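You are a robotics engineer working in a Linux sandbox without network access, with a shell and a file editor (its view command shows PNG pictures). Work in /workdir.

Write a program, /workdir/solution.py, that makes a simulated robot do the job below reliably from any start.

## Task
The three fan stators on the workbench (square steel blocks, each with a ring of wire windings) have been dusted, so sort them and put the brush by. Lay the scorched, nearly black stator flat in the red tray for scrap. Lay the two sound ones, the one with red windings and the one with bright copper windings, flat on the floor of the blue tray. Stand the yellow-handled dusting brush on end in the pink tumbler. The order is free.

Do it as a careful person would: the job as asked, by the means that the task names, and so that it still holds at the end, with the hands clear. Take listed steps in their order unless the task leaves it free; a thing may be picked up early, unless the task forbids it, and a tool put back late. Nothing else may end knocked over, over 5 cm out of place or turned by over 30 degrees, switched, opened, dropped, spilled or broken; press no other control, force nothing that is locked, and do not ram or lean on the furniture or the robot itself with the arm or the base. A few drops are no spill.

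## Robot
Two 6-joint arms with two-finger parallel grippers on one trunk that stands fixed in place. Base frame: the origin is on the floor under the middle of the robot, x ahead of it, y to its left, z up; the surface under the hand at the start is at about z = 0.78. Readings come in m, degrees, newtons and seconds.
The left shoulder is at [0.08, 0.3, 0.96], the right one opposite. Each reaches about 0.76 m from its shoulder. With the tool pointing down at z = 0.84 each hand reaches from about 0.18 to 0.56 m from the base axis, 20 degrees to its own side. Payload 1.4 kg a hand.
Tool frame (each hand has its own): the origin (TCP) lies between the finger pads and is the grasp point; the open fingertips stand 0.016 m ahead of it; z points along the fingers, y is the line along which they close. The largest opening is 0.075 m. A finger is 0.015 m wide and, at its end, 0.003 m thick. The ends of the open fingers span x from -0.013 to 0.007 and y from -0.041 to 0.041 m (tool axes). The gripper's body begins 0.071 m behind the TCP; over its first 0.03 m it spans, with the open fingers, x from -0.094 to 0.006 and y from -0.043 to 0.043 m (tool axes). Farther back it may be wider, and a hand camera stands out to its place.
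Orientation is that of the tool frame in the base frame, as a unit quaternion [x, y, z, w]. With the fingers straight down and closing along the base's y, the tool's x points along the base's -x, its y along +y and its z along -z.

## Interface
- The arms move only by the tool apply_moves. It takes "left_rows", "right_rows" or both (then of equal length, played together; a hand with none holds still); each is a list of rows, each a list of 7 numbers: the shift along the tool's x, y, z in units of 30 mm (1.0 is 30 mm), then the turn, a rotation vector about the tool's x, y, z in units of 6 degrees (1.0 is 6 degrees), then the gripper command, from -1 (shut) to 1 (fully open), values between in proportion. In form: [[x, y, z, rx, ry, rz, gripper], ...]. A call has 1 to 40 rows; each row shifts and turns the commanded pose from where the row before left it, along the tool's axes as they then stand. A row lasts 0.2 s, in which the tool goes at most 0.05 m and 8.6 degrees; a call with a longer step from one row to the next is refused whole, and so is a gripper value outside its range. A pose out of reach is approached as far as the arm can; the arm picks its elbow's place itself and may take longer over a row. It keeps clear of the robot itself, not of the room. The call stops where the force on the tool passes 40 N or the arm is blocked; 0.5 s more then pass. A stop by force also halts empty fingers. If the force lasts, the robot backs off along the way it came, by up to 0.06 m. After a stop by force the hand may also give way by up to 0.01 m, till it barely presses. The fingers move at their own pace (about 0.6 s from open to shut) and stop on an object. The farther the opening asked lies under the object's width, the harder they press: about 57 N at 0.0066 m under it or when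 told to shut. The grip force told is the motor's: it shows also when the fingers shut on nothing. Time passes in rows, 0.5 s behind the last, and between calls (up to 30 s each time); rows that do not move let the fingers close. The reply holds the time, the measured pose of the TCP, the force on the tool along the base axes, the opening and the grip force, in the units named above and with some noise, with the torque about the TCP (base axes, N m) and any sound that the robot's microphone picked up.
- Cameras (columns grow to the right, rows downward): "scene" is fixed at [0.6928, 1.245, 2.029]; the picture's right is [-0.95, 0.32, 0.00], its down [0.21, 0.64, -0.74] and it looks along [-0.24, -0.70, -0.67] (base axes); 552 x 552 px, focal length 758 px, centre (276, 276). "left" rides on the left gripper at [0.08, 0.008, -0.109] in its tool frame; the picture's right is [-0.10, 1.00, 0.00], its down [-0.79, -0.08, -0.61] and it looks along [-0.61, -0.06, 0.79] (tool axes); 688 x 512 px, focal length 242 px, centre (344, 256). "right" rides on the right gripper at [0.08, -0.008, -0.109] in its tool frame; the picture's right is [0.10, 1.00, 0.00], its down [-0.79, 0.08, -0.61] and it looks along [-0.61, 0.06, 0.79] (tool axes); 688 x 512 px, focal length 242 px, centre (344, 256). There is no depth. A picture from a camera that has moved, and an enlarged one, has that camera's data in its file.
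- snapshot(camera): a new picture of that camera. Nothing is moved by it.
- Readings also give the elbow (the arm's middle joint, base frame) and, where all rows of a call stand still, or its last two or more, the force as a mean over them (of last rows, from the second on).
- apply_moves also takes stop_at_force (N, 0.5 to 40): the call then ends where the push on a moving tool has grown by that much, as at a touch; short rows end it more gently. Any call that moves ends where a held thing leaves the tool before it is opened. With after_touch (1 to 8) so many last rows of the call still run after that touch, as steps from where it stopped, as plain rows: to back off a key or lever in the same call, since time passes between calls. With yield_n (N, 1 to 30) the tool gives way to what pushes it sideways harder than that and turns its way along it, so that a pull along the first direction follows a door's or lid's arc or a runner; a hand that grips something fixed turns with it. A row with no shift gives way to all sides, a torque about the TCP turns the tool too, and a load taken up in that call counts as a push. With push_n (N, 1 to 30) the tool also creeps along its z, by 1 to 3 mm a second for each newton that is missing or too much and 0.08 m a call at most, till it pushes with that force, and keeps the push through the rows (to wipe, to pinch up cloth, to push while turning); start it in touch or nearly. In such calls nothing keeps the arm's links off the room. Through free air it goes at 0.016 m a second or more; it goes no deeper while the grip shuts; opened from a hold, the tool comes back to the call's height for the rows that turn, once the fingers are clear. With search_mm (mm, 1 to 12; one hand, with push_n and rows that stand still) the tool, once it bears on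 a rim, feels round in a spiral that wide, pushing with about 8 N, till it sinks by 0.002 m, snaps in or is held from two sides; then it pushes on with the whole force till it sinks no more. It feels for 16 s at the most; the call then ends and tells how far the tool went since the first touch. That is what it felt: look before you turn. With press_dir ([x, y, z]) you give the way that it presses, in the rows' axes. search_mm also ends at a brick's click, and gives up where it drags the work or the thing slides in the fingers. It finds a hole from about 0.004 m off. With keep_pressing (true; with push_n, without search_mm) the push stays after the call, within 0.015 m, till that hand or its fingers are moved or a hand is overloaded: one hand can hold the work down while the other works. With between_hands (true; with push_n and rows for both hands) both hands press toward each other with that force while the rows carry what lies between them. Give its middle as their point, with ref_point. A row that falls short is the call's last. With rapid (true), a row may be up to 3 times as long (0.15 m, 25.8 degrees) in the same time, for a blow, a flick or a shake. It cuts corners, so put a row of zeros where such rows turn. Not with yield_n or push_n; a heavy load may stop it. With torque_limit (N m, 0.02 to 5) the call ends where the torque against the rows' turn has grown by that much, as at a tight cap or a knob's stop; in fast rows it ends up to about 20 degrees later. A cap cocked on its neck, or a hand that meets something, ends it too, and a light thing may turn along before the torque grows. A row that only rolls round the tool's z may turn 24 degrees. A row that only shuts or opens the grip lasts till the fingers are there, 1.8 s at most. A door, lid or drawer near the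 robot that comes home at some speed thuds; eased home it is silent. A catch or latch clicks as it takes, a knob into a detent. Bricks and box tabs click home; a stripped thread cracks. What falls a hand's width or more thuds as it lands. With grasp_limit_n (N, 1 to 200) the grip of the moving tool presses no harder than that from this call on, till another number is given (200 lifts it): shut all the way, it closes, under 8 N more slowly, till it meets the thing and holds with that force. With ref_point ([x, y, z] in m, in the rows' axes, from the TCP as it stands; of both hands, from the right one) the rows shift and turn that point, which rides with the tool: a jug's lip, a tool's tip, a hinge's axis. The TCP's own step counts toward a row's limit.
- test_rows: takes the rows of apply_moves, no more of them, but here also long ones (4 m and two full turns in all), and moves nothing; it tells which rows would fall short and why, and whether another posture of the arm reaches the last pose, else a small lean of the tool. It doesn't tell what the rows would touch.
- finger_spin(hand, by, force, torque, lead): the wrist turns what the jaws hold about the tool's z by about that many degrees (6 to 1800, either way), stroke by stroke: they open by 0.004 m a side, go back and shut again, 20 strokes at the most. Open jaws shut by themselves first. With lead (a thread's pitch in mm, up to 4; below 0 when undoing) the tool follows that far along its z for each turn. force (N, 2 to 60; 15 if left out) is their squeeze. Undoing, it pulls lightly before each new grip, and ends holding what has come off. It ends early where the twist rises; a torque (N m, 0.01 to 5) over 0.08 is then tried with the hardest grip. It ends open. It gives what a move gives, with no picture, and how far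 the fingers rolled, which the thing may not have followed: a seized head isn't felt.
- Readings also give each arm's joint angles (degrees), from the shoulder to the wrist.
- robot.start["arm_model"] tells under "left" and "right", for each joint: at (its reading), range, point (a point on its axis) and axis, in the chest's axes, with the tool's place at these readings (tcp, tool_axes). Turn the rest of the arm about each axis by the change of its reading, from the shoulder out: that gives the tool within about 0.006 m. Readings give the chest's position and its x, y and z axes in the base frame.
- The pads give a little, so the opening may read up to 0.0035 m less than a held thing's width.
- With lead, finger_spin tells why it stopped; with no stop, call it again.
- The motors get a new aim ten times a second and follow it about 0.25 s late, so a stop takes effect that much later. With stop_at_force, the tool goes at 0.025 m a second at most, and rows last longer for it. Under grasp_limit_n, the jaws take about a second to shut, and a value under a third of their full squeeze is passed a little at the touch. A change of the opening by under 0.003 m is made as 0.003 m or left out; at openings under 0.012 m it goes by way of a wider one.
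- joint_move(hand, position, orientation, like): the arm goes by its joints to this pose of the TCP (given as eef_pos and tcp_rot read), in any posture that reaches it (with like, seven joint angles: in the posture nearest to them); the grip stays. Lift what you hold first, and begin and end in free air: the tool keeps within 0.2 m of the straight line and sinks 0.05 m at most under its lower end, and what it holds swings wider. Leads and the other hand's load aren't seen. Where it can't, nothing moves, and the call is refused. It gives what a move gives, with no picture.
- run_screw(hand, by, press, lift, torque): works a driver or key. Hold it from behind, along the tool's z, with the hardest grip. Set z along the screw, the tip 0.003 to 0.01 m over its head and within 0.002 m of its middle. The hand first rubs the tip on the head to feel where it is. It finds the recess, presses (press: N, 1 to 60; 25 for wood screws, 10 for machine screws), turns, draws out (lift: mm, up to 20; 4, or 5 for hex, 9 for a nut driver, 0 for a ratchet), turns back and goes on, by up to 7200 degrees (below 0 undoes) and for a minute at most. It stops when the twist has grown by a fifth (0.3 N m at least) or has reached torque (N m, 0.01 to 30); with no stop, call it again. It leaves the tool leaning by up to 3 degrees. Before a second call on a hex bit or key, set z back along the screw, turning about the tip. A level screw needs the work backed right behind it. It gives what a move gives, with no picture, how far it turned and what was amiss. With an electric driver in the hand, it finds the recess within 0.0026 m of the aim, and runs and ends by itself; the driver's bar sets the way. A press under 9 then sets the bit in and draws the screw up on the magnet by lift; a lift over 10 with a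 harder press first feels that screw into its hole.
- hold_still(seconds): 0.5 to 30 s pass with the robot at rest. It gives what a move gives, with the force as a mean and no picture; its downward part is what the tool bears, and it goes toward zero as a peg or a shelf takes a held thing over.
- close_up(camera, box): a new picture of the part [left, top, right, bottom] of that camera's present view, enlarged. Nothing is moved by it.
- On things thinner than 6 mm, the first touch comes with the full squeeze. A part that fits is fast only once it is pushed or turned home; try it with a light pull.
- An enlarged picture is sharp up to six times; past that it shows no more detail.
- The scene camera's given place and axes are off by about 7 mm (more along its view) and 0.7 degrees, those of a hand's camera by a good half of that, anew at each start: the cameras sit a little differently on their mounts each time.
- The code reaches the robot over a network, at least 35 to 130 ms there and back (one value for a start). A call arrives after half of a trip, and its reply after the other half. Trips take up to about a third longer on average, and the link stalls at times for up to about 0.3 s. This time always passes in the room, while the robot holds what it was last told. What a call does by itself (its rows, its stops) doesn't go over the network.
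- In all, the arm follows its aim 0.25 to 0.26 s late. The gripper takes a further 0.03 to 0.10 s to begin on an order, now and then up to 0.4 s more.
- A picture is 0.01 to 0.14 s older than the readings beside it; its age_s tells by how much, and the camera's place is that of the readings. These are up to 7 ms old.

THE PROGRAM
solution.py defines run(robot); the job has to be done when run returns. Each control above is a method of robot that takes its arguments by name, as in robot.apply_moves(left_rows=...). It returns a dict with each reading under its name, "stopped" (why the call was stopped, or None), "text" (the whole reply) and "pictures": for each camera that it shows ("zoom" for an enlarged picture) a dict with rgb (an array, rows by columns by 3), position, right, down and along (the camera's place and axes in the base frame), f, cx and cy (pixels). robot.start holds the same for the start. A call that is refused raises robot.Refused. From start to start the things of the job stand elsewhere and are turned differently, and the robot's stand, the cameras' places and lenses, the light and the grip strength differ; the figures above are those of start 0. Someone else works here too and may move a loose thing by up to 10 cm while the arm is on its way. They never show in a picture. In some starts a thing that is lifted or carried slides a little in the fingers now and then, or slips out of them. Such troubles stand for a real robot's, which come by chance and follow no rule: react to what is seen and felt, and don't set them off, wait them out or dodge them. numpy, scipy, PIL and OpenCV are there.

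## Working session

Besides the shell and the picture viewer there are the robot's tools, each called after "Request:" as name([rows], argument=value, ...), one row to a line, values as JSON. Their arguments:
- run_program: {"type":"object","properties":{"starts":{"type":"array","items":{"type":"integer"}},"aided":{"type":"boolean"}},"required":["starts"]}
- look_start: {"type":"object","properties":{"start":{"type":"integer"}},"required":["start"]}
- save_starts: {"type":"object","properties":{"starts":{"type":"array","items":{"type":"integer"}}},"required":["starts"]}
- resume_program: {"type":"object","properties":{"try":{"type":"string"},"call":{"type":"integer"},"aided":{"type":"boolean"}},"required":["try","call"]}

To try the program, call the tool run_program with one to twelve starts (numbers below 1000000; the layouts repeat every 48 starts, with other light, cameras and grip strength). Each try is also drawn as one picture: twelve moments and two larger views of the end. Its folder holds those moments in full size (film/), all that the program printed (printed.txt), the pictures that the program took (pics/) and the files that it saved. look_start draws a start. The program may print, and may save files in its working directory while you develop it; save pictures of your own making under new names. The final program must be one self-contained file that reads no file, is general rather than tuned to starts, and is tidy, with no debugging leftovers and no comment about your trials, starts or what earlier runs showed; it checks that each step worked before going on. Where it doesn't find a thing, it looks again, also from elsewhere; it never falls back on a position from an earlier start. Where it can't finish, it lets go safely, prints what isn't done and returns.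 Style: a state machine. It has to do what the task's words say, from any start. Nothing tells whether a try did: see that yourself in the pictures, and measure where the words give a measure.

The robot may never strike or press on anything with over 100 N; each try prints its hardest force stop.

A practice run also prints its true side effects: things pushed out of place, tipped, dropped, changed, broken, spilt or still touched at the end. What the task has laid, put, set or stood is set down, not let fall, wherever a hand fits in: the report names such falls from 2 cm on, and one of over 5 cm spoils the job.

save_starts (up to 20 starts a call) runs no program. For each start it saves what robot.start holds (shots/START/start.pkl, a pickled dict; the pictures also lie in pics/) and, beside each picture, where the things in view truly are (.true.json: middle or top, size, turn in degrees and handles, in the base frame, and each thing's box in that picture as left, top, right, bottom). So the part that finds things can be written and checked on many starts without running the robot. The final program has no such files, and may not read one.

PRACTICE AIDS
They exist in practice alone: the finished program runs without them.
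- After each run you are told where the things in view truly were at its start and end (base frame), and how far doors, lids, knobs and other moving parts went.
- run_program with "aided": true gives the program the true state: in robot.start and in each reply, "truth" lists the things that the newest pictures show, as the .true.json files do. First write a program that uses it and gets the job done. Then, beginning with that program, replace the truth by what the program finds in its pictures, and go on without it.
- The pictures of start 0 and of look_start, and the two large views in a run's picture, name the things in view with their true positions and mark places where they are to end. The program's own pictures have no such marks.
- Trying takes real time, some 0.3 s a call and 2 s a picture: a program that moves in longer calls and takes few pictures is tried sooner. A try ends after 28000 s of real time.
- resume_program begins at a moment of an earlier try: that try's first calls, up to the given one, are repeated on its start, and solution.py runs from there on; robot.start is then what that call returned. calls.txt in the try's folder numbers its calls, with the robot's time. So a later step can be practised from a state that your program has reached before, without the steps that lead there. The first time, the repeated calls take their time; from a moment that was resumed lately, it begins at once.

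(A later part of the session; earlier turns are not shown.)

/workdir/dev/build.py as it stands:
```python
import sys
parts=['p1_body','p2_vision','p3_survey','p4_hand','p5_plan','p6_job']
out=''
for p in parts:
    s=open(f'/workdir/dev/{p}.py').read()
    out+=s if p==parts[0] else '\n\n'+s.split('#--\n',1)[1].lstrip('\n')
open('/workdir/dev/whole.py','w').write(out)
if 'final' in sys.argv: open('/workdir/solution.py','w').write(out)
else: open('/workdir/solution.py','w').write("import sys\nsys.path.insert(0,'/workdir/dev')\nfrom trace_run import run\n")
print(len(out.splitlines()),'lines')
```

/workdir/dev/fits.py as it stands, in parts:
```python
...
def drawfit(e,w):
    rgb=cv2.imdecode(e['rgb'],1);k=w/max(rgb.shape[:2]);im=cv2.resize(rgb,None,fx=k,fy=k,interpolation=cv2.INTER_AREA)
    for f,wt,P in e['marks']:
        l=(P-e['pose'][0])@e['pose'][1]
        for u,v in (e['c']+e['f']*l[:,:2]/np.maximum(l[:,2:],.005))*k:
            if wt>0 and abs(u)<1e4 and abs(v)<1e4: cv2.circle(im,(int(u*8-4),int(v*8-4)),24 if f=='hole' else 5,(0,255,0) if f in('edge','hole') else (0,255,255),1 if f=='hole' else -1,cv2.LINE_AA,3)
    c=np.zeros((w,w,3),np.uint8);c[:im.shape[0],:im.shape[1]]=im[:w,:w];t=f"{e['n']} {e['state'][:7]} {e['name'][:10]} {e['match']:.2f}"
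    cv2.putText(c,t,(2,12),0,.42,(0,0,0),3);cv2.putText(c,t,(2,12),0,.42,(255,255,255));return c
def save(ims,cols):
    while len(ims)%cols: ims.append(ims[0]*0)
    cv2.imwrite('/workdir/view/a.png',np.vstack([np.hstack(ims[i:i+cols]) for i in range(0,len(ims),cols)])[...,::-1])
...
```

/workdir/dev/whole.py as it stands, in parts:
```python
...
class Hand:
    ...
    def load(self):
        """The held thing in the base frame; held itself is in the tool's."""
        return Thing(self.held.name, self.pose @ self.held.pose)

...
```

```bash
cd /workdir/dev; cat p5_plan.py
```

```text
from p4_hand import *
#--

# ---------------------------------------------------------------- planning

OPENINGS = {"stator": FULL_GAP, "brush": 0.052}
HOVER = 0.07
DETOUR_COST = 1.5


def copies(thing):
    """The turns about its own axes that leave a thing's shape the same."""
    spin, flip = grid([0.0, 90.0, 180.0, 270.0] if thing.kind == "stator" else [0.0], [0.0, 180.0])
    return Pose.turned(about(2, spin) @ about(0, flip))


def grips_for(thing):
    """Tool poses in the thing's frame, and what speaks against each."""
    if thing.kind == "stator":
        lean, offset = grid(np.arange(-50, 61, 5.0), [0.0, 0.016])
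        places = np.stack([-np.sign(lean) * offset, 0 * lean, 0 * lean + 0.004], axis=-1)
        return Pose(places, tool_axes(0 * lean, lean)), (lean / 45) ** 2 + 0.7 * (offset > 0)
    heading, lean, along = grid([0.0, 180.0], np.arange(-25, 41, 5.0), [-0.042, 0.036])
    axes = tool_axes(heading, lean)
    tips = np.stack([along, 0 * along, 0.006 * np.abs(np.sin(np.radians(lean))) - 0.005], axis=-1)
    return Pose(tips - 0.016 * axes[..., 2], axes), (lean / 45) ** 2 + 3.0 * (along < 0)


@dataclass
class Site:
    """Poses in which a thing is taken up or set down, in a container or on the bench."""
    poses: Pose
    costs: np.ndarray
    container: Thing = None

    @property
    def rise(self):
        """How far over its pose a thing is clear of the container's walls."""
        return 2 * self.container.half[2] + 0.02 if self.container else HOVER


@dataclass
class Move:
    name: str
    hand: Hand
    pick: Pose
    grip: Pose
    site: Site
    cost: float


class Planner:
    """Chooses hand, grip and place for one thing."""

    def __init__(self, name, things, eye):
        self.name, self.things, self.eye = name, things, eye
        self.others = [thing for thing in things.values() if thing.name != name]
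        self.model = Thing(name, ORIGIN)

    def goal_site(self):
        container = self.things[GOALS[self.name]]
        if container.kind == "tumbler":
            spin, end, lean = grid(np.arange(0, 360, 10.0), [-90.0, 90.0], [-8.0, 0.0, 8.0])
            turns = about(2, spin) @ about(1, end + lean)
            poses = Pose(container.pose.p + 0.0435 * turns[..., 0] * -np.sign(end)[:, None], turns)
            return Site(poses, 0.6 * (lean != 0), container)
        spare = container.half[:2] - 0.046
        x, y, spin = grid(np.linspace(-1, 1, 9) * spare[0], np.linspace(-1, 1, 5) * spare[1],
                          np.arange(0, 90, 15.0))
        height = 0 * x + TRAY_FLOOR - container.half[2] + self.model.half[2]
        poses = container.pose @ Pose(np.stack([x, y, height], axis=-1), about(2, spin))
        room = clearance(carried(poses, self.model.balls()), self.others)
        costs = 3 * ramp(room, 0.03, 0) ** 2
        mates = [name for name in STATORS if name != self.name and GOALS[name] == container.name]
        if any(name not in self.things or not container.holds(self.things[name]) for name in mates):
            costs += 4 * ramp(np.abs(x), 0.04, 0.02)
        best = [i for i in np.argsort(costs)[:90] if room[i] > 0.007]
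        return self.all_ways(poses[best], costs[best], container)

    def bench_site(self, overview):
        """Bare places on the bench, to change the grip or the hand at."""
        span = 90 if self.model.kind == "stator" else 360
        x, y, spin = grid(np.arange(0.28, 0.57, 0.04), np.arange(-0.24, 0.25, 0.04), np.arange(0, span, 30.0))
        poses = Pose(np.stack([x, y, 0 * x + BENCH + self.model.half[2]], axis=-1), about(2, spin))
        balls = carried(poses, self.model.balls())
        ground = (balls[..., None, :3] * [1, 1, 0] + circle(4, 0.025, BENCH)).reshape(len(x), -1, 3)
        bare = overview.sample("wood", overview.picture.project(ground), 5.0).min(axis=1) > 0.6
        room = clearance(balls, self.others)
        good = np.flatnonzero(bare & (room > 0.02))
        good = good[::len(good) // 150 + 1]
        return self.all_ways(poses[good], ramp(room[good], 0.05, 0.02), None)

    def all_ways(self, poses, costs, container):
        alike = copies(self.model)
        return Site((poses[:, None] @ alike).flat(), np.repeat(costs, len(alike.p)), container)

    def table(self, arm, site, grips, ease=0.0):
        """The cost of each grip at each pose of a site; infinite where the hand can't be there."""
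        tools = site.poses[:, None] @ grips
        low, high = arm.solve(tools), arm.solve(tools.shifted(site.rise * UP))
        slack = np.minimum(arm.slack(low), arm.slack(high))
        in_tumbler = bool(site.container) and site.container.kind == "tumbler"
        able = (slack > 4 - 4 * ease) & (tools.R[..., 2, 2] < (0.5 if in_tumbler else -0.3))
        gap = OPENINGS[self.model.kind]
        balls = arm.balls(low[able], gap)
        bulky = np.ones(balls.shape[-2], bool)
        bulky[:2 * len(arm.FINGER)] = np.tile(arm.FINGER[:, 1] < -0.03, 2)
        height = lowest(balls[:, bulky]) - BENCH
        room = np.minimum(clearance(balls, self.others), height)
        cost = (1.5 * ramp(slack[able], 20, 0) ** 2 + 3 * ramp(room, 0.025, 0) ** 2
                + 0.5 * ramp(height, 0.04, 0.02))
        if in_tumbler:
            watched = site.container.pose.p + np.concatenate(
                [circle(4, 0.03, 0.05), np.outer([0.08, 0.11, 0.14], UP)])
            hidden = sight_room(watched, self.eye, arm.balls(high[able], 0.025)) < 0.008
            cost += 5 * hidden.mean(axis=-1)
        costs = np.full(able.shape, np.inf)
        costs[able] = np.where(room > 0.005 - 0.004 * ease, cost, np.inf)
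        return costs + site.costs[:, None]

    def best_move(self, hands, overview, whim):
        """The cheapest move: to the goal, or with an overview to a stop on the bench on the way.

        whim adds chance to the costs, so that a grip that has failed is not simply repeated.
        """
        grips, against = grips_for(self.model)
        start, goal = self.all_ways(self.things[self.name].pose[None], [0.0], None), self.goal_site()
        if not len(goal.costs):
            return None
        picks = [self.table(hand.arm, start, grips) + against for hand in hands]
        picks = [pick + whim(pick.shape) for pick in picks]
        puts = [self.table(hand.arm, goal, grips).min(axis=0) for hand in hands]
        site = goal
        if overview:
            site = self.bench_site(overview)
            if not len(site.costs):
                return None
            stops = [self.table(hand.arm, site, grips) for hand in hands]
            onward = np.min([stop + against + put for stop, put in zip(stops, puts)], axis=(0, 2))
            ways = len(start.costs)
            onward = np.repeat(onward.reshape(-1, ways).min(axis=1), ways) + DETOUR_COST
            site = replace(site, costs=site.costs + onward)
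            puts = [(stop + onward[:, None]).min(axis=0) for stop in stops]
        totals = np.array([pick + put for pick, put in zip(picks, puts)])
        hand, way, grip = np.unravel_index(totals.argmin(), totals.shape)
        if np.isinf(totals.min()):
            return None
        return Move(self.name, hands[hand], start.poses[way], grips[grip], site, totals.min())

    def best_place(self, hand, site, whim):
        """The pose at a site in which a hand best sets down what it holds, or None."""
        if not len(site.costs):
            return None
        grip = hand.held.pose.inverse()
        way = norm(hand.arm.solve(site.poses @ grip) - hand.arm.solve(hand.stated))
        costs = self.table(hand.arm, site, grip[None], ease=1.0)[:, 0] + 0.25 * way + whim(way.shape)
        return site.poses[costs.argmin()] if np.isfinite(costs.min()) else None
```

```bash
cd /workdir/dev; cat p6_job.py; cat trace_run.py; cat fits.py
```

```text
from p5_plan import *
#--

# ---------------------------------------------------------------- the job

GRIP_WIDTHS = {"stator": (0.05, 0.068), "brush": (0.008, 0.034)}
MOST_TRIES = 8
MOST_AIMS = 5
MOST_STOPS = 15
GOOD_ENOUGH = 4.0
LOOKOUTS = [(0.48, 0.0), (0.42, -0.3), (0.42, 0.3), (0.12, -0.55), (0.12, 0.55)]


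class State(Enum):
    START = auto()
    SURVEY = auto()
    SEARCH = auto()
    CHOOSE = auto()
    APPROACH = auto()
    GRASP = auto()
    CARRY = auto()
    AIM = auto()
    SET_DOWN = auto()
    RELEASE = auto()
    RECOVER = auto()
    DONE = auto()


class Job:
    """The state machine. Each state is a method that gives the next state."""

    def __init__(self, robot):
        self.hands = [Hand(robot, "left"), Hand(robot, "right")]
        self.scene = Camera(robot, "scene")
        self.hand = self.hands[0]  # the one at work
        self.things = {}           # where each thing was last seen
        self.clues = {}            # where a missing thing was lost from view
        self.laid = set()          # the things that were set down gently at their goals
        self.tries, self.searches = Counter(), Counter()
        self.stops = self.aims = 0
        self.overview = self.move = self.place = None
        self.chance = np.random.default_rng(0)

    def run(self):
        state = State.START
        while state is not State.DONE:
            try:
                state = getattr(self, state.name.lower())()
            except Stopped as reason:
                print(f"Stopped in {state.name}: {reason}")
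                self.stops += 1
                state = State.RECOVER if self.stops <= MOST_STOPS else State.DONE
        undone = [f"the {name} is not in the {GOALS[name]}" for name in GOALS if not self.placed(name)]
        print("Not done: " + "; ".join(undone) if undone else "All done.")

    # ---- what is known

    def others(self, *names):
        return [thing for thing in self.things.values() if thing.name not in names]

    def placed(self, name):
        container = self.things.get(GOALS[name])
        return name in self.things and bool(container) and container.holds(self.things[name])

    def forget(self, name, clue):
        self.things.pop(name, None)
        self.laid.discard(name)
        self.clues[name] = clue

    def whim(self, failures):
        return lambda shape: 0.6 * max(failures - 1, 0) * self.chance.random(shape)

    def planner(self, name):
        return Planner(name, self.things, self.scene.pose.p)

    def holding(self):
        held = self.hand.held
        return bool(held) and GRIP_WIDTHS[held.kind][0] < self.hand.gap < GRIP_WIDTHS[held.kind][1]

    # ---- finding the things

    def start(self):
        for self.hand in self.hands:
            if self.hand.pose.p[2] < BENCH + 0.17:
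                self.hand.go(self.hand.pose.shifted(0.09 * UP), 0.04)
            self.hand.park([], BENCH + 0.1)
        return State.SURVEY

    def survey(self):
        for self.hand in self.hands:
            self.hand.park(self.others())
        self.scene.calibrate()
        survey = Survey(self.scene, self.things)
        self.overview = survey.overview
        self.things.update(survey.found)
        return State.SEARCH

    def search(self):
        """Look from above with the hands' cameras for what the scene camera has not shown."""
        missing = [name for name in SIZES if name not in self.things and self.searches[name] < 3]
        self.searches.update(missing)
        clues = [self.clues[name][:2] for name in missing if name in self.clues]
        for spot in clues + LOOKOUTS:
            if all(name in self.things for name in missing):
                break
            self.hand = self.hands[int(spot[1] < 0)]
            way = np.array(spot) - self.hand.arm.base[:2]
            heading = np.degrees(np.arctan2(way[1], way[0]))
            out = np.clip(norm(way) - 0.1, 0.22, 0.46)
            lookout = Pose(self.hand.arm.base + about(2, heading) @ [out, 0, 0.04], tool_axes(heading, 20.0))
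            self.hand.travel(lookout, self.others(), BENCH + 0.1)
            self.hand.camera.calibrate()
            self.things = {**Survey(self.hand.camera, self.things).found, **self.things}
            self.hand.park(self.others(), BENCH + 0.1)
        return State.CHOOSE

    def choose(self):
        """Take the easiest thing next; go by way of the bench where the direct move is poor."""
        open_names = [name for name in GOALS
                      if name in self.things and GOALS[name] in self.things
                      and self.tries[name] < MOST_TRIES
                      and not (self.placed(name) and (name in self.laid or name == "brush"))]

        def moves(overview):
            found = [self.planner(name).best_move(self.hands, overview, self.whim(self.tries[name]))
                     for name in open_names if not (overview and self.placed(name))]
            return [move for move in found if move]

        options = moves(None)
        if all(move.cost > GOOD_ENOUGH for move in options):
            options += moves(self.overview)
        if not options:
            return State.DONE
        self.move = min(options, key=lambda move: move.cost + 1.5 * (move.name == "brush"))
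        self.hand = self.move.hand
        self.tries[self.move.name] += 1
        return State.APPROACH

    # ---- taking up

    def approach(self):
        """Come down over the thing in two steps, with a look after each."""
        hand, name = self.hand, self.move.name
        thing, grasp = self.things[name], self.move.pick @ self.move.grip
        hand.opening = OPENINGS[thing.kind]
        hand.travel(grasp.shifted(HOVER * UP), self.others())
        hand.camera.calibrate()
        near = 0.035 if thing.kind == "stator" else 0.025
        for height, doubt in ((HOVER, Doubt(0.04, 0.008, 0.007, 3.0, 4.0)),
                              (near, Doubt(0.012, 0.002, 0.002, 1.0, 1.5))):
            if not hand.reach(grasp.shifted(height * UP), 0.006 if height == HOVER else 0.002):
                return State.RECOVER
            seen, in_place = hand.sight(thing, self.others(name), doubt)
            if not in_place:
                self.forget(name, thing.pose.p)
                if seen:
                    seen = levelled(seen, hand.pose.p)
                    self.things[name] = seen.resting(floor_at(seen.pose.p, self.others()))
                return State.RECOVER
        return State.GRASP if hand.settle(grasp.shifted(near * UP), 0.0015) else State.RECOVER

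    def grasp(self):
        hand, name = self.hand, self.move.name
        thing, grasp = self.things[name], self.move.pick @ self.move.grip
        if thing.kind == "stator":
            hand.go(grasp, 0.008)
            if hand.pose.p[2] > grasp.p[2] + 0.012:
                return State.RECOVER
            hand.settle(grasp, 0.003, rounds=2)
        else:
            hand.go(grasp.shifted(-0.008 * UP), 0.006)  # the fingertips rest on the bench
        hand.grip(0.0)
        hand.held = Thing(name, self.move.grip.inverse())
        if not self.holding():
            hand.held = None
            hand.grip(OPENINGS[thing.kind])
            return State.RECOVER
        self.forget(name, thing.pose.p)
        hand.trim[2] += 0.012 * (thing.kind == "stator")
        in_tray = floor_at(thing.pose.p, self.others()) > BENCH
        hand.reach(grasp.shifted((HOVER if in_tray else 0.045) * UP), 0.008, 0.012)
        self.aims = 0
        return State.CARRY

    # ---- setting down

    def carry(self):
        """Choose the place for the thing as it really sits in the hand, and go over it."""
        hand, move = self.hand, self.move
        if not self.holding():
            return State.RECOVER
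        hand.look_at_load()
        self.aims += 1
        planner, self.place = self.planner(move.name), None
        if self.aims <= MOST_AIMS:
            if move.site.container:
                move.site = planner.goal_site()
            self.place = planner.best_place(hand, move.site, self.whim(self.aims - 1))
        if self.place is None:
            move.site = planner.bench_site(self.overview)
            self.place = planner.best_place(hand, move.site, self.whim(0))
        if self.place is None:
            back = Thing(move.name, move.pick @ move.grip @ hand.held.pose).resting(BENCH)
            self.place = back.pose
        hand.travel(self.tool_over(move.site.rise), self.others())
        return State.AIM

    def tool_over(self, height):
        """The tool's pose with its load at a height over its place."""
        return (self.place @ self.hand.held.pose.inverse()).shifted(height * UP)

    def container_stays(self):
        """Look with the scene camera whether the container is where it was; note it if not."""
        container = self.move.site.container
        view = self.scene.view(container, 0.08, [self.hand.load], self.hand.balls())
        if view is None:
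            return container.kind == "tray"
        spins = [0.0] if container.kind == "tumbler" else np.arange(-45, 46, 15.0)
        seen, match = fit(view, [container.spun(spin) for spin in spins], Doubt(0.11, 0.005, 0, 0, 4.0))
        if match < SEEN[container.kind]:
            return container.kind == "tray"
        if within(change_between(container.pose, seen.pose), 0.012, 6 if container.kind == "tray" else 999):
            return True
        shift = seen.pose @ container.pose.inverse()
        for thing in self.others():
            if thing is container or thing.kind == "stator" and container.holds(thing):
                self.things[thing.name] = Thing(thing.name, shift @ thing.pose)
        return False

    def sight_brush(self):
        """Learn the hand's error from the scene camera's view of the held brush."""
        hand, brush = self.hand, self.hand.load
        view = self.scene.view(brush, 0.02, self.others(), hand.balls())
        if view is None:
            return False
        seen, match = fit(view, [brush.spun(spin) for spin in (-5, 5)], Doubt(0.04, 0.009, 0.004, 3.0, 4.0))
        if match > SEEN["brush"]:
            hand.error = change_between(hand.stated, seen.pose @ hand.held.pose.inverse())
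        return match > SEEN["brush"]

    def aim(self):
        """Over the place, check the container and the load, and line the one up with the other."""
        hand, site = self.hand, self.move.site
        hand.settle(self.tool_over(site.rise), 0.006)
        for _ in range(3 if site.container else 0):
            hand.look_at_load()
            if not self.container_stays():
                return State.CARRY
            if site.container.kind == "tumbler":
                sure = self.sight_brush()
            else:
                blockers = self.others(site.container.name) + [hand.load]
                _, sure = hand.sight(site.container, blockers, Doubt(0.024, 0.007, 0.007, 2.5, 4.0))
            off = change_between(hand.pose, self.tool_over(site.rise))
            if not (sure and within(off, 0.045, 20.0) and hand.reach(self.tool_over(site.rise), 0.003)):
                return State.CARRY
            if within(off, 0.012, 6.0):
                break
        return State.SET_DOWN

    def set_down(self):
        hand, site = self.hand, self.move.site
        if site.container and site.container.kind == "tumbler":
            entered = hand.reach(self.tool_over(0.05), 0.004, 0.012) and self.container_stays()
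            down = entered and hand.reach(self.tool_over(0.0), 0.004, 0.01) and self.container_stays()
        else:
            hand.reach(self.tool_over(0.02), 0.004, 0.012)
            hand.trim[2] = -0.005  # the floor takes over the weight
            hand.go(self.tool_over(0.0), 0.006)
            down = hand.load.pose.p[2] < self.place.p[2] + 0.012
        if self.holding() and (down or self.aims > MOST_AIMS):
            return State.RELEASE
        return State.RECOVER

    def release(self):
        """Open, draw back, and see that the thing has stayed."""
        hand, container = self.hand, self.move.site.container
        thing = Thing(self.move.name, self.place)
        hand.held = None
        hand.grip(FULL_GAP if container else OPENINGS[thing.kind])
        self.things[thing.name] = thing
        if container:
            self.laid.add(thing.name)
        if container and container.kind == "tumbler":
            back = hand.pose.shifted(0.012 * UP - 0.05 * hand.pose.R[:, 2])
            hand.go(back, 0.012)
            hand.go(back.shifted(0.07 * UP))
        else:
            hand.trim[:] = 0
            hand.go(hand.pose.shifted(HOVER * UP), 0.012)
            _, in_place = hand.sight(thing, self.others(thing.name), Doubt(0.018, 0.005, 0.004, 2.0, 4.0))
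            if not in_place:
                self.clues[thing.name] = self.things.pop(thing.name).pose.p
        return State.SURVEY

    def recover(self):
        """Rise clear; go on carrying what is still held, else look afresh."""
        hand = self.hand
        if hand.held and hand.gap < 0.005:
            self.clues[hand.held.name], hand.held = hand.pose.p, None
            hand.trim[:] = 0
        if hand.held:
            hand.reach(hand.pose.shifted(max(0.02, self.clear_height() - hand.load.bottom) * UP), 0.008)
            return State.CARRY if self.holding() else State.RECOVER
        if hand.pose.p[2] < BENCH + 0.16:
            hand.go(hand.pose.shifted(0.06 * UP), 0.015)
        return State.SURVEY

    def clear_height(self):
        return BENCH + self.move.site.rise


def run(robot):
    Job(robot).run()
"""dev wrapper: runs whole.py, tracing states, fits, plans; the program itself gets no truth"""
import pickle,time,traceback,numpy as np,cv2
import whole as W
NAMES={'scorched fan stator':'scorched stator','red fan stator':'red stator','copper fan stator':'copper stator','yellow dusting brush':'brush','pink tumbler':'tumbler','red tray':'red tray','blue tray':'blue tray'}
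L=[];FITS=[];TR={};S={'t':0,'n':0,'state':''}
def say(*a): L.append(f"{S['n']:3d} {S['t']:5.1f} "+' '.join(str(x) for x in a))
def mm(v): return str((np.asarray(v)*1000).round().astype(int).tolist()).replace(' ','')
def c6(c): return mm(c[:3])+str(np.degrees(c[3:]).round().astype(int).tolist()).replace(' ','')
class Proxy:
    def __init__(s,r): s.r=r;s.start=r.start;s.Refused=r.Refused;s.note(r.start)
    def note(s,r):
        S['t']=r.get('time_s',S['t'])
        for t in r.get('truth',[]):
            if t['name'] in NAMES and 'centre' in t: TR[NAMES[t['name']]]=t
    def __getattr__(s,k):
        def f(**kw):
            r=getattr(s.r,k)(**kw);S['n']+=1;s.note(r)
            if r.get('stopped'): say('  STOP',r['stopped'][:100])
            if k=='apply_moves':
                h='left' if 'left_rows' in kw else 'right';F=np.linalg.norm(r[h+'_force'])
                if F>22: say('  force',np.round(r[h+'_force']))
                if 'hear' in r['text'] or 'sound' in r['text']: say('  sound',[l for l in r['text'].split('\n') if 'hear' in l or 'sound' in l])
            return r
        return f
def wrap(o,name,after):
    g=getattr(o,name)
    def f(*a,**k):
        r=g(*a,**k);after(r,*a,**k);return r
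    setattr(o,name,f)
def on_fit(r,view,guesses,doubt,axes=None):
    th,m=r;FITS.append(dict(n=S['n'],state=S['state'],rgb=cv2.imencode('.jpg',view.picture.rgb,[1,95])[1],pose=(view.picture.pose.p,view.picture.pose.R),f=view.picture.focal,c=view.picture.centre,name=th.name,p=th.pose.p,R=th.pose.R,match=m,guess=[(g.pose.p,g.pose.R) for g in guesses],doubt=tuple(vars(doubt).values()),marks=[(k.feature,k.weight,th.pose.to_world(k.points)) for k in W.marks_in(view,th)],truth=TR.get(th.name)))
    if S['state'] not in('survey','search'): say('  fit',th.name,f'{m:.2f}','d',c6(W.change_between(W.Pose(guesses[0].pose.p,guesses[len(guesses)//2].pose.R),th.pose))[:-1].split('][')[0]+']')
def run(robot):
    t0=time.time();wrap(W,'fit',on_fit)
    wrap(W.Hand,'settle',lambda r,h,pose,tol,**k:say('  settle',r,c6(W.change_between(h.pose,pose)),'trim',c6(h.trim)) if not r or W.norm(pose.p-h.pose.p)>tol else None)
    wrap(W.Hand,'sight',lambda r,h,th,*a:say('  sight',th.name,r[1],'err',c6(h.error)))
    wrap(W.Job,'sight_brush',lambda r,j:say('  sight_brush',r,'err',c6(j.hand.error),'vs truth',mm(j.hand.load.pose.p-TR['brush']['centre']) if TR else ''))
    wrap(W.Hand,'look_at_load',lambda r,h:say('  load',r,c6(W.change_between(J.move.grip.inverse(),h.held.pose)),'gap',h.gap))
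    wrap(W.Camera,'calibrate',lambda r,c:say('  cal',c.name,round(c.trust,2)) if S.get(c.name)!=c.trust and not S.update({c.name:c.trust}) else None)
    wrap(W.Survey,'__init__',lambda r,s,c,k:say('  found',c.name,' '.join(n[:3]+n.split()[-1][:2]+(mm((t.pose.p-TR[n]['centre'])[:2]) if n in TR else mm(t.pose.p[:2]))+('' if abs(t.pose.R[2,2])>.99 else f'tilt{np.degrees(np.arccos(abs(t.pose.R[2,2]))):.0f}') for n,t in s.found.items())))
    def chosen(r,j):
        if r is W.State.APPROACH:
            m=j.move;g=m.pick@m.grip;say('  move',m.name,m.hand.name,f'cost {m.cost:.1f}','lean',round(np.degrees(np.arcsin(-g.R[2,0]))),'grip',mm(m.grip.p),'to',m.site.container and m.site.container.name)
    wrap(W.Job,'choose',chosen)
    for st in W.State:
        n=st.name.lower()
        if n=='done': continue
        def mk(n,g):
            def f(j):
                S['state']=n;h=j.hand
                say(n.upper(),*(('z',mm([h.load.pose.p[2]-j.place.p[2]]),'true',mm(np.array(TR[j.move.name]['centre'])-j.place.p) if TR else '') if n=='release' else ()));return g(j)
            return f
        setattr(W.Job,n,mk(n,getattr(W.Job,n)))
    try:
        J=W.Job(Proxy(robot));J.run()
    except Exception: say(traceback.format_exc());print(traceback.format_exc()[-700:])
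    finally:
        open('trace.txt','w').write('\n'.join(L)+'\n');pickle.dump(FITS,open('fits.pkl','wb'))
        print('calls',S['n'],'t',S['t'],'real',round(time.time()-t0),'tries',dict(J.tries))
"""python3 fits.py RUN from_call to_call [name-part]: draw the fits"""
import sys,pickle,glob,cv2,numpy as np
def drawfit(e,w):
    rgb=cv2.imdecode(e['rgb'],1);k=w/max(rgb.shape[:2]);im=cv2.resize(rgb,None,fx=k,fy=k,interpolation=cv2.INTER_AREA)
    for f,wt,P in e['marks']:
        l=(P-e['pose'][0])@e['pose'][1]
        for u,v in (e['c']+e['f']*l[:,:2]/np.maximum(l[:,2:],.005))*k:
            if wt>0 and abs(u)<1e4 and abs(v)<1e4: cv2.circle(im,(int(u*8-4),int(v*8-4)),24 if f=='hole' else 5,(0,255,0) if f in('edge','hole') else (0,255,255),1 if f=='hole' else -1,cv2.LINE_AA,3)
    c=np.zeros((w,w,3),np.uint8);c[:im.shape[0],:im.shape[1]]=im[:w,:w];t=f"{e['n']} {e['state'][:7]} {e['name'][:10]} {e['match']:.2f}"
    cv2.putText(c,t,(2,12),0,.42,(0,0,0),3);cv2.putText(c,t,(2,12),0,.42,(255,255,255));return c
def save(ims,cols):
    while len(ims)%cols: ims.append(ims[0]*0)
    cv2.imwrite('/workdir/view/a.png',np.vstack([np.hstack(ims[i:i+cols]) for i in range(0,len(ims),cols)])[...,::-1])
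if __name__=='__main__':
    F=pickle.load(open(sorted(glob.glob(f'/workdir/runs/*{sys.argv[1]}'))[-1]+'/fits.pkl','rb'))
    F=[e for e in F if int(sys.argv[2])<=e['n']<=int(sys.argv[3]) and (len(sys.argv)<5 or any(k in e['name']+e['state'] for k in sys.argv[4:]))]
    cols=4 if len(F)<=8 else 6;save([drawfit(e,min(400,1600//cols)) for e in F[:24]],cols);print(len(F))
```

```bash
cd /workdir/dev; python3 build.py; cat ../solution.py
```

```text
1538 lines
import sys
sys.path.insert(0,'/workdir/dev')
from trace_run import run
```

Request:
run_program(starts=[96], aided=true)

```text
start 96: the program ran to its end; ended at 310 s after 298 calls; force stops 0; side effects: none; picture: runs/009_start96/film.png
truly, at the start (base frame, m): scorched fan stator middle [0.282, 0.1, 0.802], turned 95.0 degrees; red tray top [0.392, 0.32, 0.783], turned -19.0 degrees; red fan stator middle [0.474, -0.136, 0.799], turned 117.0 degrees; blue tray top [0.333, -0.278, 0.783], turned -178.0 degrees; copper fan stator middle [0.516, -0.028, 0.804], turned -141.0 degrees; yellow dusting brush middle [0.388, -0.1, 0.785], turned -86.0 degrees; pink tumbler middle [0.496, 0.123, 0.829], turned -73.0 degrees; red tray middle [0.392, 0.32, 0.805], turned -19.0 degrees; blue tray middle [0.333, -0.278, 0.794], turned -178.0 degrees; stator bolt middle [0.517, 0.35, 0.783], turned -130.0 degrees; fan rotor middle [0.567, 0.251, 0.796], turned -70.0 degrees; fan regulator board middle [0.58, -0.375, 0.788], turned -86.0 degrees; stator bolt middle [0.585, 0.383, 0.783], turned -60.0 degrees; fan capacitor middle [0.55, 0.54, 0.787], turned -30.0 degrees; hank of copper wire middle [0.715, -0.145, 0.786], turned -80.0 degrees; hank of burnt wire middle [0.745, -0.225, 0.786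], turned -80.0 degrees
truly, at the end (base frame, m): scorched fan stator middle [0.396, 0.324, 0.805], turned 161.0 degrees; red tray top [0.392, 0.32, 0.783], turned -20.0 degrees; red fan stator middle [0.378, -0.278, 0.802], turned -179.0 degrees; blue tray top [0.333, -0.278, 0.783], turned -178.0 degrees; copper fan stator middle [0.301, -0.277, 0.806], turned -178.0 degrees; yellow dusting brush middle [0.492, 0.106, 0.863], turned -166.0 degrees; pink tumbler middle [0.496, 0.123, 0.829], turned -72.0 degrees; red tray middle [0.392, 0.32, 0.805], turned -20.0 degrees; blue tray middle [0.333, -0.278, 0.794], turned -178.0 degrees
truly, parts that move: bench scale tare button slides from 0 (shut) to 2 (open) mm: -0 at the start, -0 to -0 on the way, -0 at the end; test key slides from 0 (shut) to 2 (open) mm: -0 at the start, -0 to -0 on the way, -0 at the end; tester power key slides from 0 (shut) to 2 (open) mm: -0 at the start, -0 to -0 on the way, -0 at the end
Not done: the scorched stator is not in the red tray
calls 298 t 305.0 real 258 tries {'red stator': 1, 'scorched stator': 1, 'copper stator': 5, 'brush': 1}
```

```bash
cd /workdir/runs/009_start96; cat trace.txt | cut -c1-200
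```

```text
  0   0.0 START
  4  10.1 SURVEY
  5  10.1   cal scene 0.76
 14  10.1   found scene tumtu[0,3] redtr[-1,2] blutr[0,3] redst[0,3] copst[0,4] scost[0,3] brubr[0,4]
 14  10.1 SEARCH
 14  10.1 CHOOSE
 14  10.1   move red stator right cost 0.2 lean 0 grip [0,0,4] to blue tray
 14  10.1 APPROACH
 16  18.7   cal right 1.14
 18  19.6   fit red stator 0.72 d [2,-3,2]
 18  19.6   sight red stator True err [-4,2,-2][1,-2,4]
 22  22.5   fit red stator 0.65 d [1,-3,-1]
 22  22.5   sight red stator True err [-4,5,-1][1,-1,4]
 27  26.5 GRASP
 33  34.6 CARRY
 34  34.6   fit red stator 0.64 d [-1,1,1]
 34  34.6   load True [1,0,-1][-1,-1,1] gap 0.0602
 35  38.2 AIM
 38  39.7   fit red stator 0.66 d [-1,1,0]
 38  39.7   load True [2,1,-1][-1,0,0] gap 0.0602
 39  39.7   fit blue tray 0.91 d [0,1,0]
 40  39.7   fit blue tray 0.92 d [4,-1,1]
 40  39.7   sight blue tray True err [-3,2,-1][1,1,5]
 43  42.6 SET_DOWN
 46  46.7 RELEASE z [-1] true [5,-5,0]
 49  50.1   fit red stator 0.74 d [1,0,0]
 49  50.1   sight red stator True err [-5,2,-1][2,0,6]
 49  50.1 SURVEY
 58  53.9   found scene tumtu[0,3] redtr[-1,2] blutr[0,4] redst[1,3] copst[0,4] scost[0,2] brubr[0,4]
 58  53.9 SEARCH
 58  53.9 CHOOSE
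 58  53.9   move scorched stator left cost 0.5 lean 0 grip [0,0,4] to red tray
 58  53.9 APPROACH
 60  61.4   cal left 1.09
 63  63.1   fit scorched stator 0.65 d [2,-11,3]
 63  63.1   sight scorched stator True err [0,13,-4][-1,1,-1]
 66  65.3   fit scorched stator 0.65 d [0,0,-1]
 66  65.3   sight scorched stator True err [0,12,-3][-1,2,0]
 71  69.3 GRASP
 75  75.5 CARRY
 76  75.5   fit scorched stator 0.64 d [1,1,1]
 76  75.5   load True [-1,1,-1][1,-1,-1] gap 0.0621
 77  79.2 AIM
 79  79.9   fit scorched stator 0.65 d [1,-1,0]
 79  79.9   load True [-1,-1,-1][1,-1,0] gap 0.0621
 80  79.9   fit red tray 0.71 d [1,0,0]
 81  79.9   fit red tray 0.95 d [4,2,0]
 81  79.9   sight red tray True err [-5,-3,0][1,-1,-1]
 82  81.4 SET_DOWN
 85  85.9 RELEASE z [0] true [5,1,1]
 88  90.1   fit scorched stator 0.68 d [4,3,1]
 88  90.1   sight scorched stator True err [-7,-4,-2][-1,1,0]
 88  90.1 SURVEY
 99  93.5   found scene tumtu[0,3] redtr[-2,1] blutr[0,4] redst[1,3] copst[0,4] scost[334,-449]tilt65 brubr[0,4]
 99  93.5 SEARCH
 99  93.5 CHOOSE
 99  93.5   move copper stator right cost 0.8 lean 20 grip [0,0,4] to blue tray
 99  93.5 APPROACH
102 106.1   fit copper stator 0.75 d [-3,3,0]
102 106.1   sight copper stator True err [4,0,1][-2,0,4]
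105 108.3   fit copper stator 0.61 d [2,0,1]
105 108.3   sight copper stator True err [1,0,-1][-1,0,5]
110 112.5   settle True [2,0,3][0,-1,0] trim [1,2,7][1,-1,0]
110 112.5 GRASP
111 114.5 RECOVER
112 116.4 SURVEY
123 122.2   found scene tumtu[0,3] redtr[-2,1] blutr[0,4] redst[1,3] copst[0,4] scost[334,-450]tilt65 brubr[0,4]
123 122.2 SEARCH
123 122.2 CHOOSE
123 122.2   move copper stator right cost 0.8 lean 20 grip [0,0,4] to blue tray
123 122.2 APPROACH
126 134.1   fit copper stator 0.75 d [-3,3,0]
126 134.1   sight copper stator True err [3,1,0][-2,0,4]
129 136.2   fit copper stator 0.63 d [3,-1,-1]
129 136.2   sight copper stator True err [-1,1,0][-1,-1,5]
133 139.5 GRASP
134 141.4 RECOVER
135 143.4 SURVEY
146 149.2   found scene tumtu[0,3] redtr[-2,1] blutr[0,4] redst[1,3] copst[0,4] brubr[0,4]
146 149.2 SEARCH
146 149.2 CHOOSE
146 149.2   move copper stator right cost 1.2 lean 20 grip [-16,0,4] to blue tray
146 149.2 APPROACH
150 162.3   fit copper stator 0.72 d [-3,1,2]
150 162.3   sight copper stator True err [4,0,-1][-2,0,4]
157 167.6   fit copper stator 0.70 d [3,-2,0]
157 167.6   sight copper stator True err [1,2,-1][-2,0,6]
162 171.7   settle True [2,0,2][0,-1,0] trim [1,-1,5][0,0,0]
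162 171.7 GRASP
163 173.7 RECOVER
164 175.6 SURVEY
175 181.2   found scene tumtu[0,3] redtr[-2,1] blutr[1,4] redst[1,3] copst[0,4] scost[334,-450]tilt66 brubr[0,4]
175 181.2 SEARCH
175 181.2 CHOOSE
175 181.2   move copper stator right cost 1.4 lean 20 grip [0,0,4] to blue tray
175 181.2 APPROACH
178 193.5   fit copper stator 0.75 d [-3,3,0]
178 193.5   sight copper stator True err [3,0,0][-2,0,4]
181 195.8   fit copper stator 0.62 d [2,-1,1]
181 195.8   sight copper stator True err [1,0,-1][-2,0,4]
186 199.8   settle False [1,1,7][1,0,0] trim [0,1,-4][0,0,0]
186 199.8 RECOVER
187 201.5 SURVEY
198 207.4   found scene tumtu[0,3] redtr[-2,1] blutr[0,4] redst[1,3] copst[0,4] brubr[0,4]
198 207.4 SEARCH
198 207.4 CHOOSE
198 207.4   move copper stator right cost 1.7 lean 20 grip [0,0,4] to blue tray
198 207.4 APPROACH
201 218.7   fit copper stator 0.76 d [-3,2,0]
201 218.7   sight copper stator True err [3,1,0][-2,0,4]
204 220.8   fit copper stator 0.62 d [2,0,1]
204 220.8   sight copper stator True err [1,0,-1][-2,0,4]
209 225.2   settle True [0,0,3][0,0,0] trim [-1,-1,-3][0,0,0]
209 225.2 GRASP
214 232.7 CARRY
215 232.7   fit copper stator 0.68 d [-1,-1,1]
215 232.7   load True [1,0,-2][1,2,1] gap 0.0621
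216 236.7 AIM
218 237.7   fit copper stator 0.73 d [0,0,0]
218 237.7   load True [1,0,-2][1,1,1] gap 0.0621
219 237.7   fit blue tray 0.79 d [-1,0,0]
220 237.7   fit blue tray 0.96 d [0,-4,-2]
220 237.7   sight blue tray True err [-4,0,-1][0,-3,5]
222 239.3   fit copper stator 0.75 d [0,0,0]
222 239.3   load True [1,0,-2][0,1,1] gap 0.0621
223 239.3   fit blue tray 0.80 d [1,0,0]
224 239.3   fit blue tray 0.94 d [1,1,1]
224 239.3   sight blue tray True err [-4,1,-1][-1,-2,5]
225 240.8 SET_DOWN
228 244.9 RELEASE z [-2] true [8,-2,1]
231 248.2   fit copper stator 0.69 d [8,1,-1]
231 248.2   sight copper stator True err [-9,0,0][-1,0,4]
231 248.2 SURVEY
244 251.8   found scene tumtu[0,3] redtr[-2,1] blutr[0,4] redst[1,3] copst[1,3] brubr[0,4]
244 251.8 SEARCH
244 251.8 CHOOSE
244 251.8   move brush right cost 0.7 lean -5 grip [37,0,11] to tumbler
244 251.8 APPROACH
247 263.1   fit brush 0.92 d [4,-2,-4]
247 263.1   sight brush True err [-3,1,4][1,0,2]
250 265.5   fit brush 0.92 d [1,-3,0]
250 265.5   sight brush True err [-4,3,4][1,0,2]
255 269.5   settle True [0,0,2][0,0,0] trim [1,2,3][1,-1,0]
255 269.5 GRASP
258 274.6 CARRY
259 274.6   fit brush 0.86 d [1,1,-1]
259 274.6   load True [-1,1,5][0,-3,1] gap 0.025
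260 281.1 AIM
261 281.1   fit brush 0.88 d [-8,2,-4]
261 281.1   load True [1,1,2][0,-4,1] gap 0.025
262 281.1   fit tumbler 0.78 d [0,0,0]
263 281.1   fit brush 0.53 d [1,7,-5]
263 281.1   sight_brush True err [6,14,-5][-8,7,-3] vs truth [4,12,-5]
267 284.2   fit brush 0.84 d [3,0,0]
267 284.2   load True [-1,1,9][0,-2,1] gap 0.025
268 284.2   fit tumbler 0.81 d [0,0,0]
269 284.2   fit brush 0.60 d [-3,9,-5]
269 284.2   sight_brush True err [6,31,-10][-18,11,-9] vs truth [9,20,-9]
271 285.8   fit brush 0.83 d [-6,1,-4]
271 285.8   load True [0,2,8][0,11,1] gap 0.025
272 285.8   fit tumbler 0.78 d [0,0,0]
273 285.8   fit brush 0.65 d [2,5,-1]
273 285.8   sight_brush True err [5,44,-14][-27,5,-15] vs truth [14,25,-12]
274 287.5 SET_DOWN
278 291.3   fit tumbler 0.83 d [0,0,0]
280 293.6   fit tumbler 0.74 d [0,0,0]
280 293.6 RELEASE z [4] true [-13,-27,18]
283 297.7 SURVEY
298 305.0   found scene tumtu[0,3] redtr[-2,1] blutr[0,5] redst[1,3] copst[1,3] scost[-61,-51]tilt71 brubr[6,10]tilt85
298 305.0 SEARCH
298 305.0 CHOOSE
```

View /workdir/runs/009_start96/film.png

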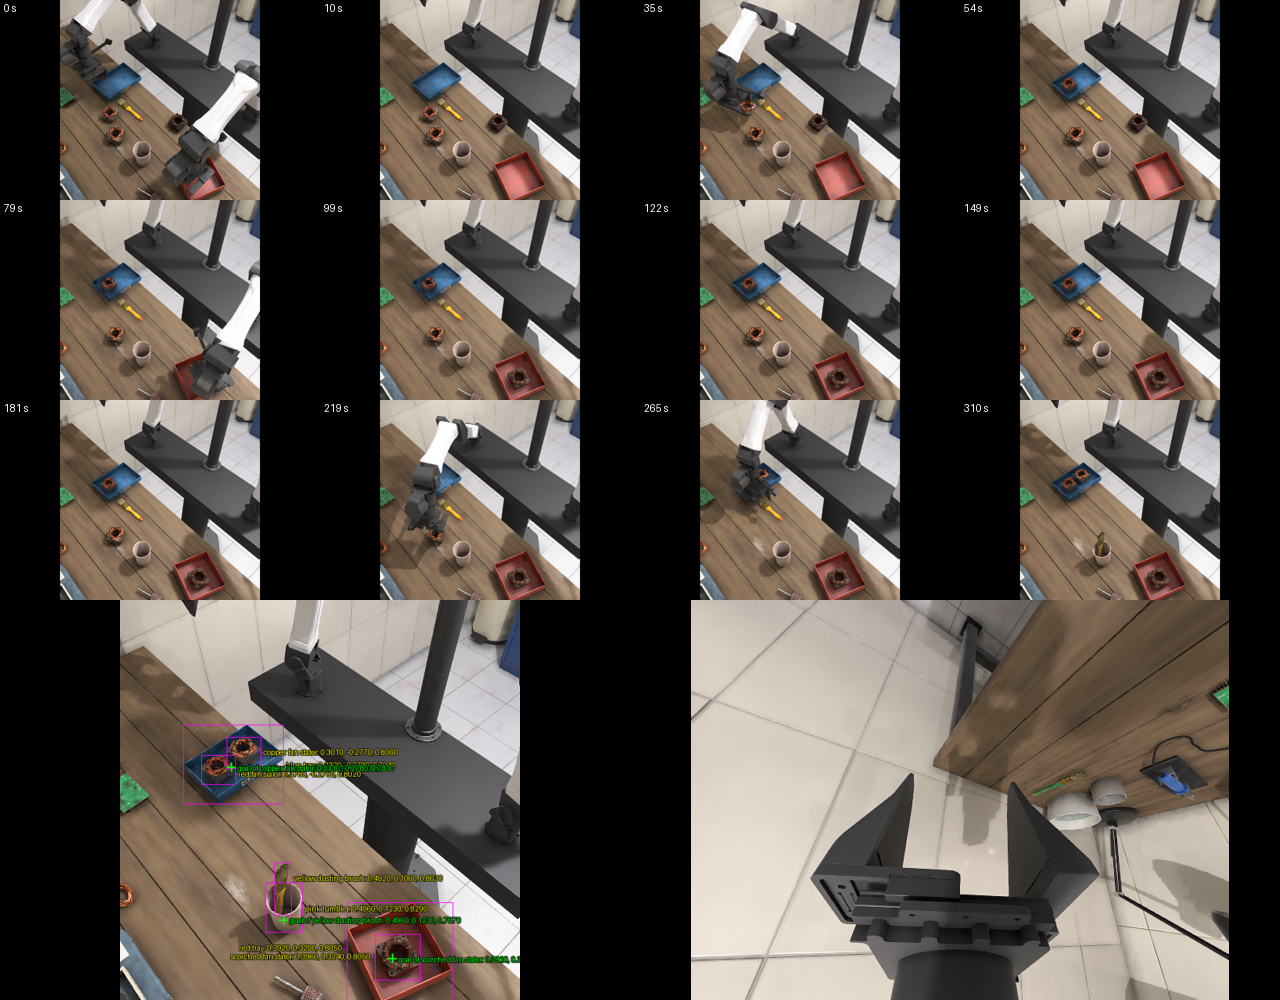

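```bash
cd /workdir/dev; python3 fits.py start96 88 99 stator; cp ../view/a.png ../view/b.png; python3 fits.py start96 259 280
```

```text
20
12
```

View /workdir/view/b.png

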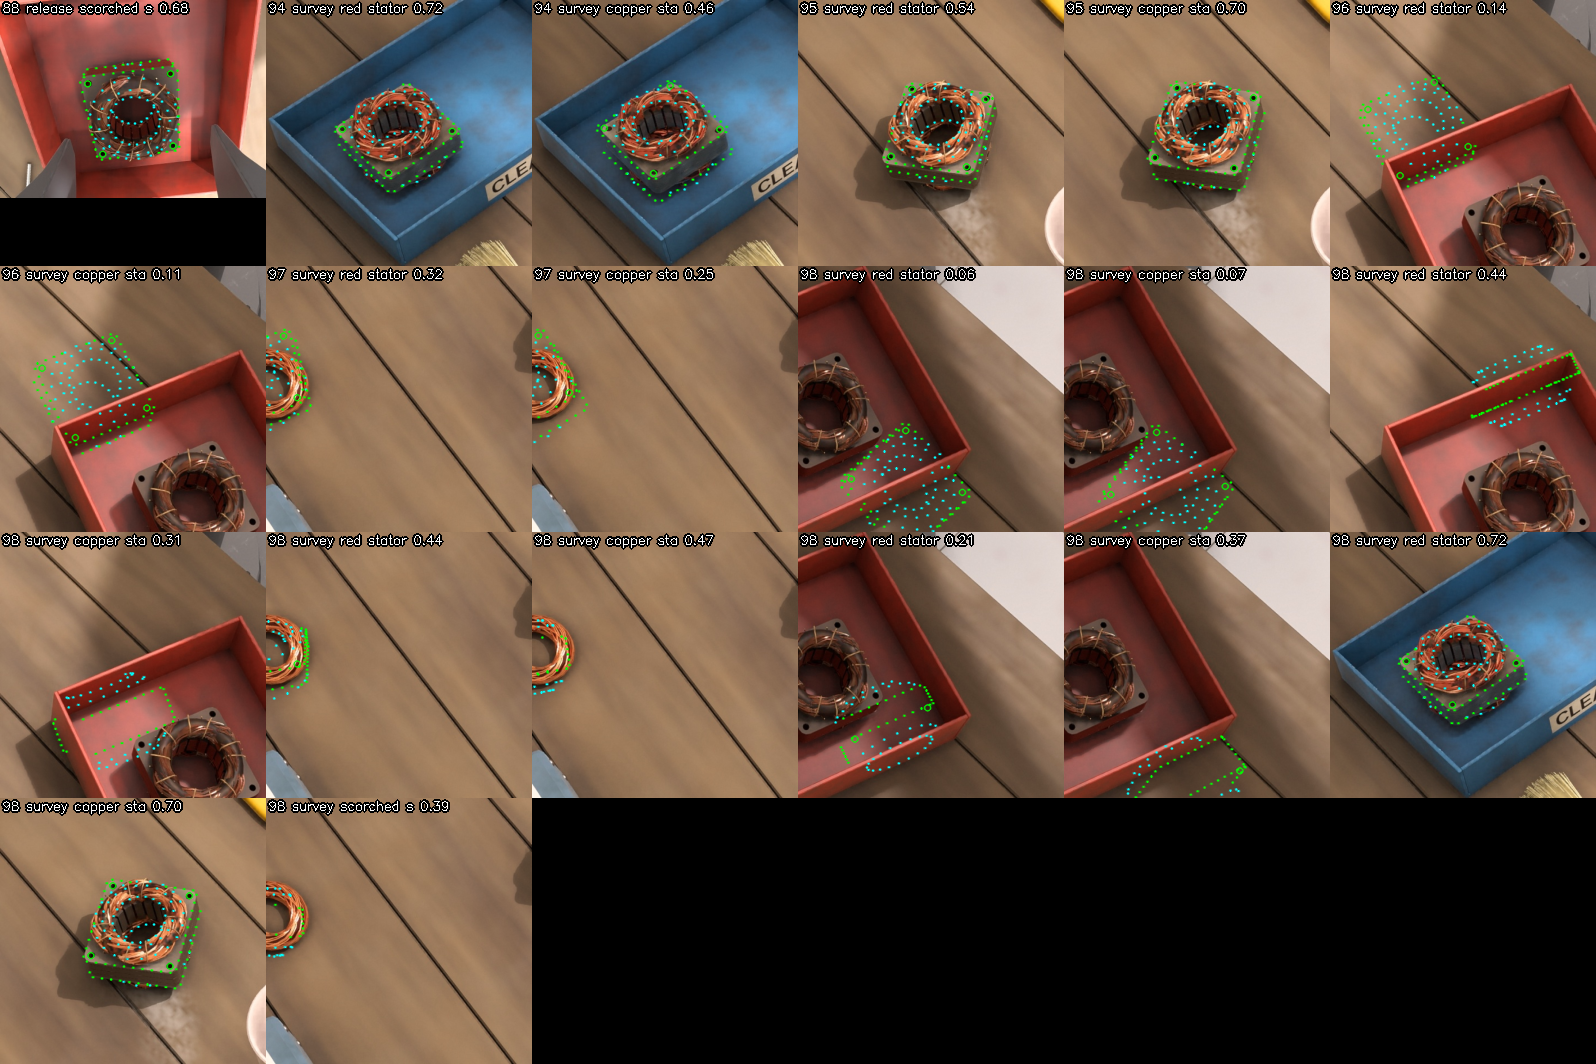

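View /workdir/view/a.png

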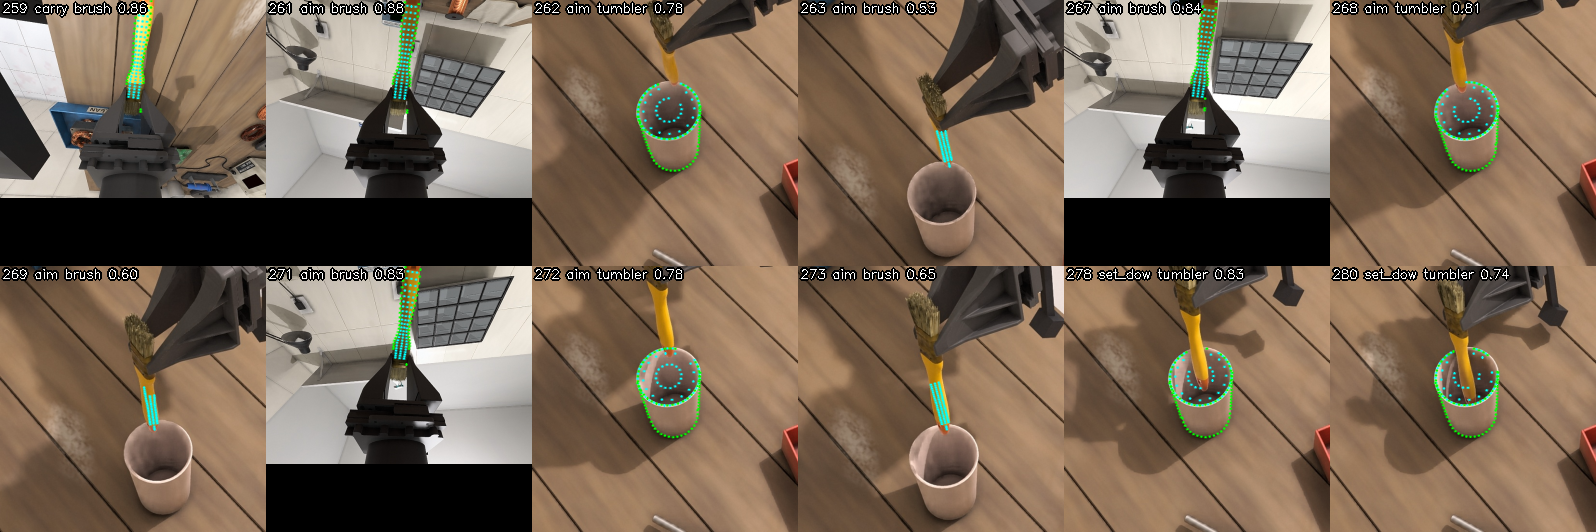

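```bash
cd /workdir/dev; cat > t27.py <<'E'
import pickle,glob,cv2,numpy as np
from fits import *
F=pickle.load(open(glob.glob('/workdir/runs/*start96')[-1]+'/fits.pkl','rb'))
ims=[]
for e in F:
    if e['n'] in (263,269,273):
        print(e['n'],[(f,round(w,2),len(P)) for f,w,P in e['marks']],e['p'].round(3),e['R'][:,0].round(2),e['truth'],e['guess'][0][0].round(3),e['guess'][0][1][:,0].round(2))
        ims.append(drawfit(e,520))
save(ims,3)
E
python3 t27.py
```

```text
263 [('yellow', 0.55, 52), ('yellow', -0.45, 60), ('orange', 0.1, 3), ('yellow', -0.05, 3)] [0.492 0.134 0.988] [0.12 0.12 0.98] {'name': 'yellow dusting brush', 'centre': [0.488, 0.122, 0.993], 'size': [0.161, 0.031, 0.01], 'yaw': 38.0, 'tilt': 87, 'foot_top_z': [0.912, 1.075]} [0.491 0.126 0.993] [-0.01 -0.01  1.  ]
269 [('yellow', 0.55, 59), ('yellow', -0.45, 66), ('orange', 0.1, 3), ('yellow', -0.05, 3)] [0.501 0.134 0.988] [0.1  0.17 0.98] {'name': 'yellow dusting brush', 'centre': [0.492, 0.114, 0.997], 'size': [0.161, 0.031, 0.01], 'yaw': -126.0, 'tilt': 93, 'foot_top_z': [0.916, 1.079]} [0.505 0.124 0.994] [ 0.02 -0.01  1.  ]
273 [('yellow', 0.55, 69), ('yellow', -0.45, 58), ('orange', 0.1, 3), ('yellow', -0.05, 3)] [0.496 0.131 0.988] [0.13 0.13 0.98] {'name': 'yellow dusting brush', 'centre': [0.482, 0.106, 1.0], 'size': [0.161, 0.031, 0.01], 'yaw': -118.0, 'tilt': 97, 'foot_top_z': [0.918, 1.082]} [0.493 0.126 0.989] [ 0.23 -0.05  0.97]
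```

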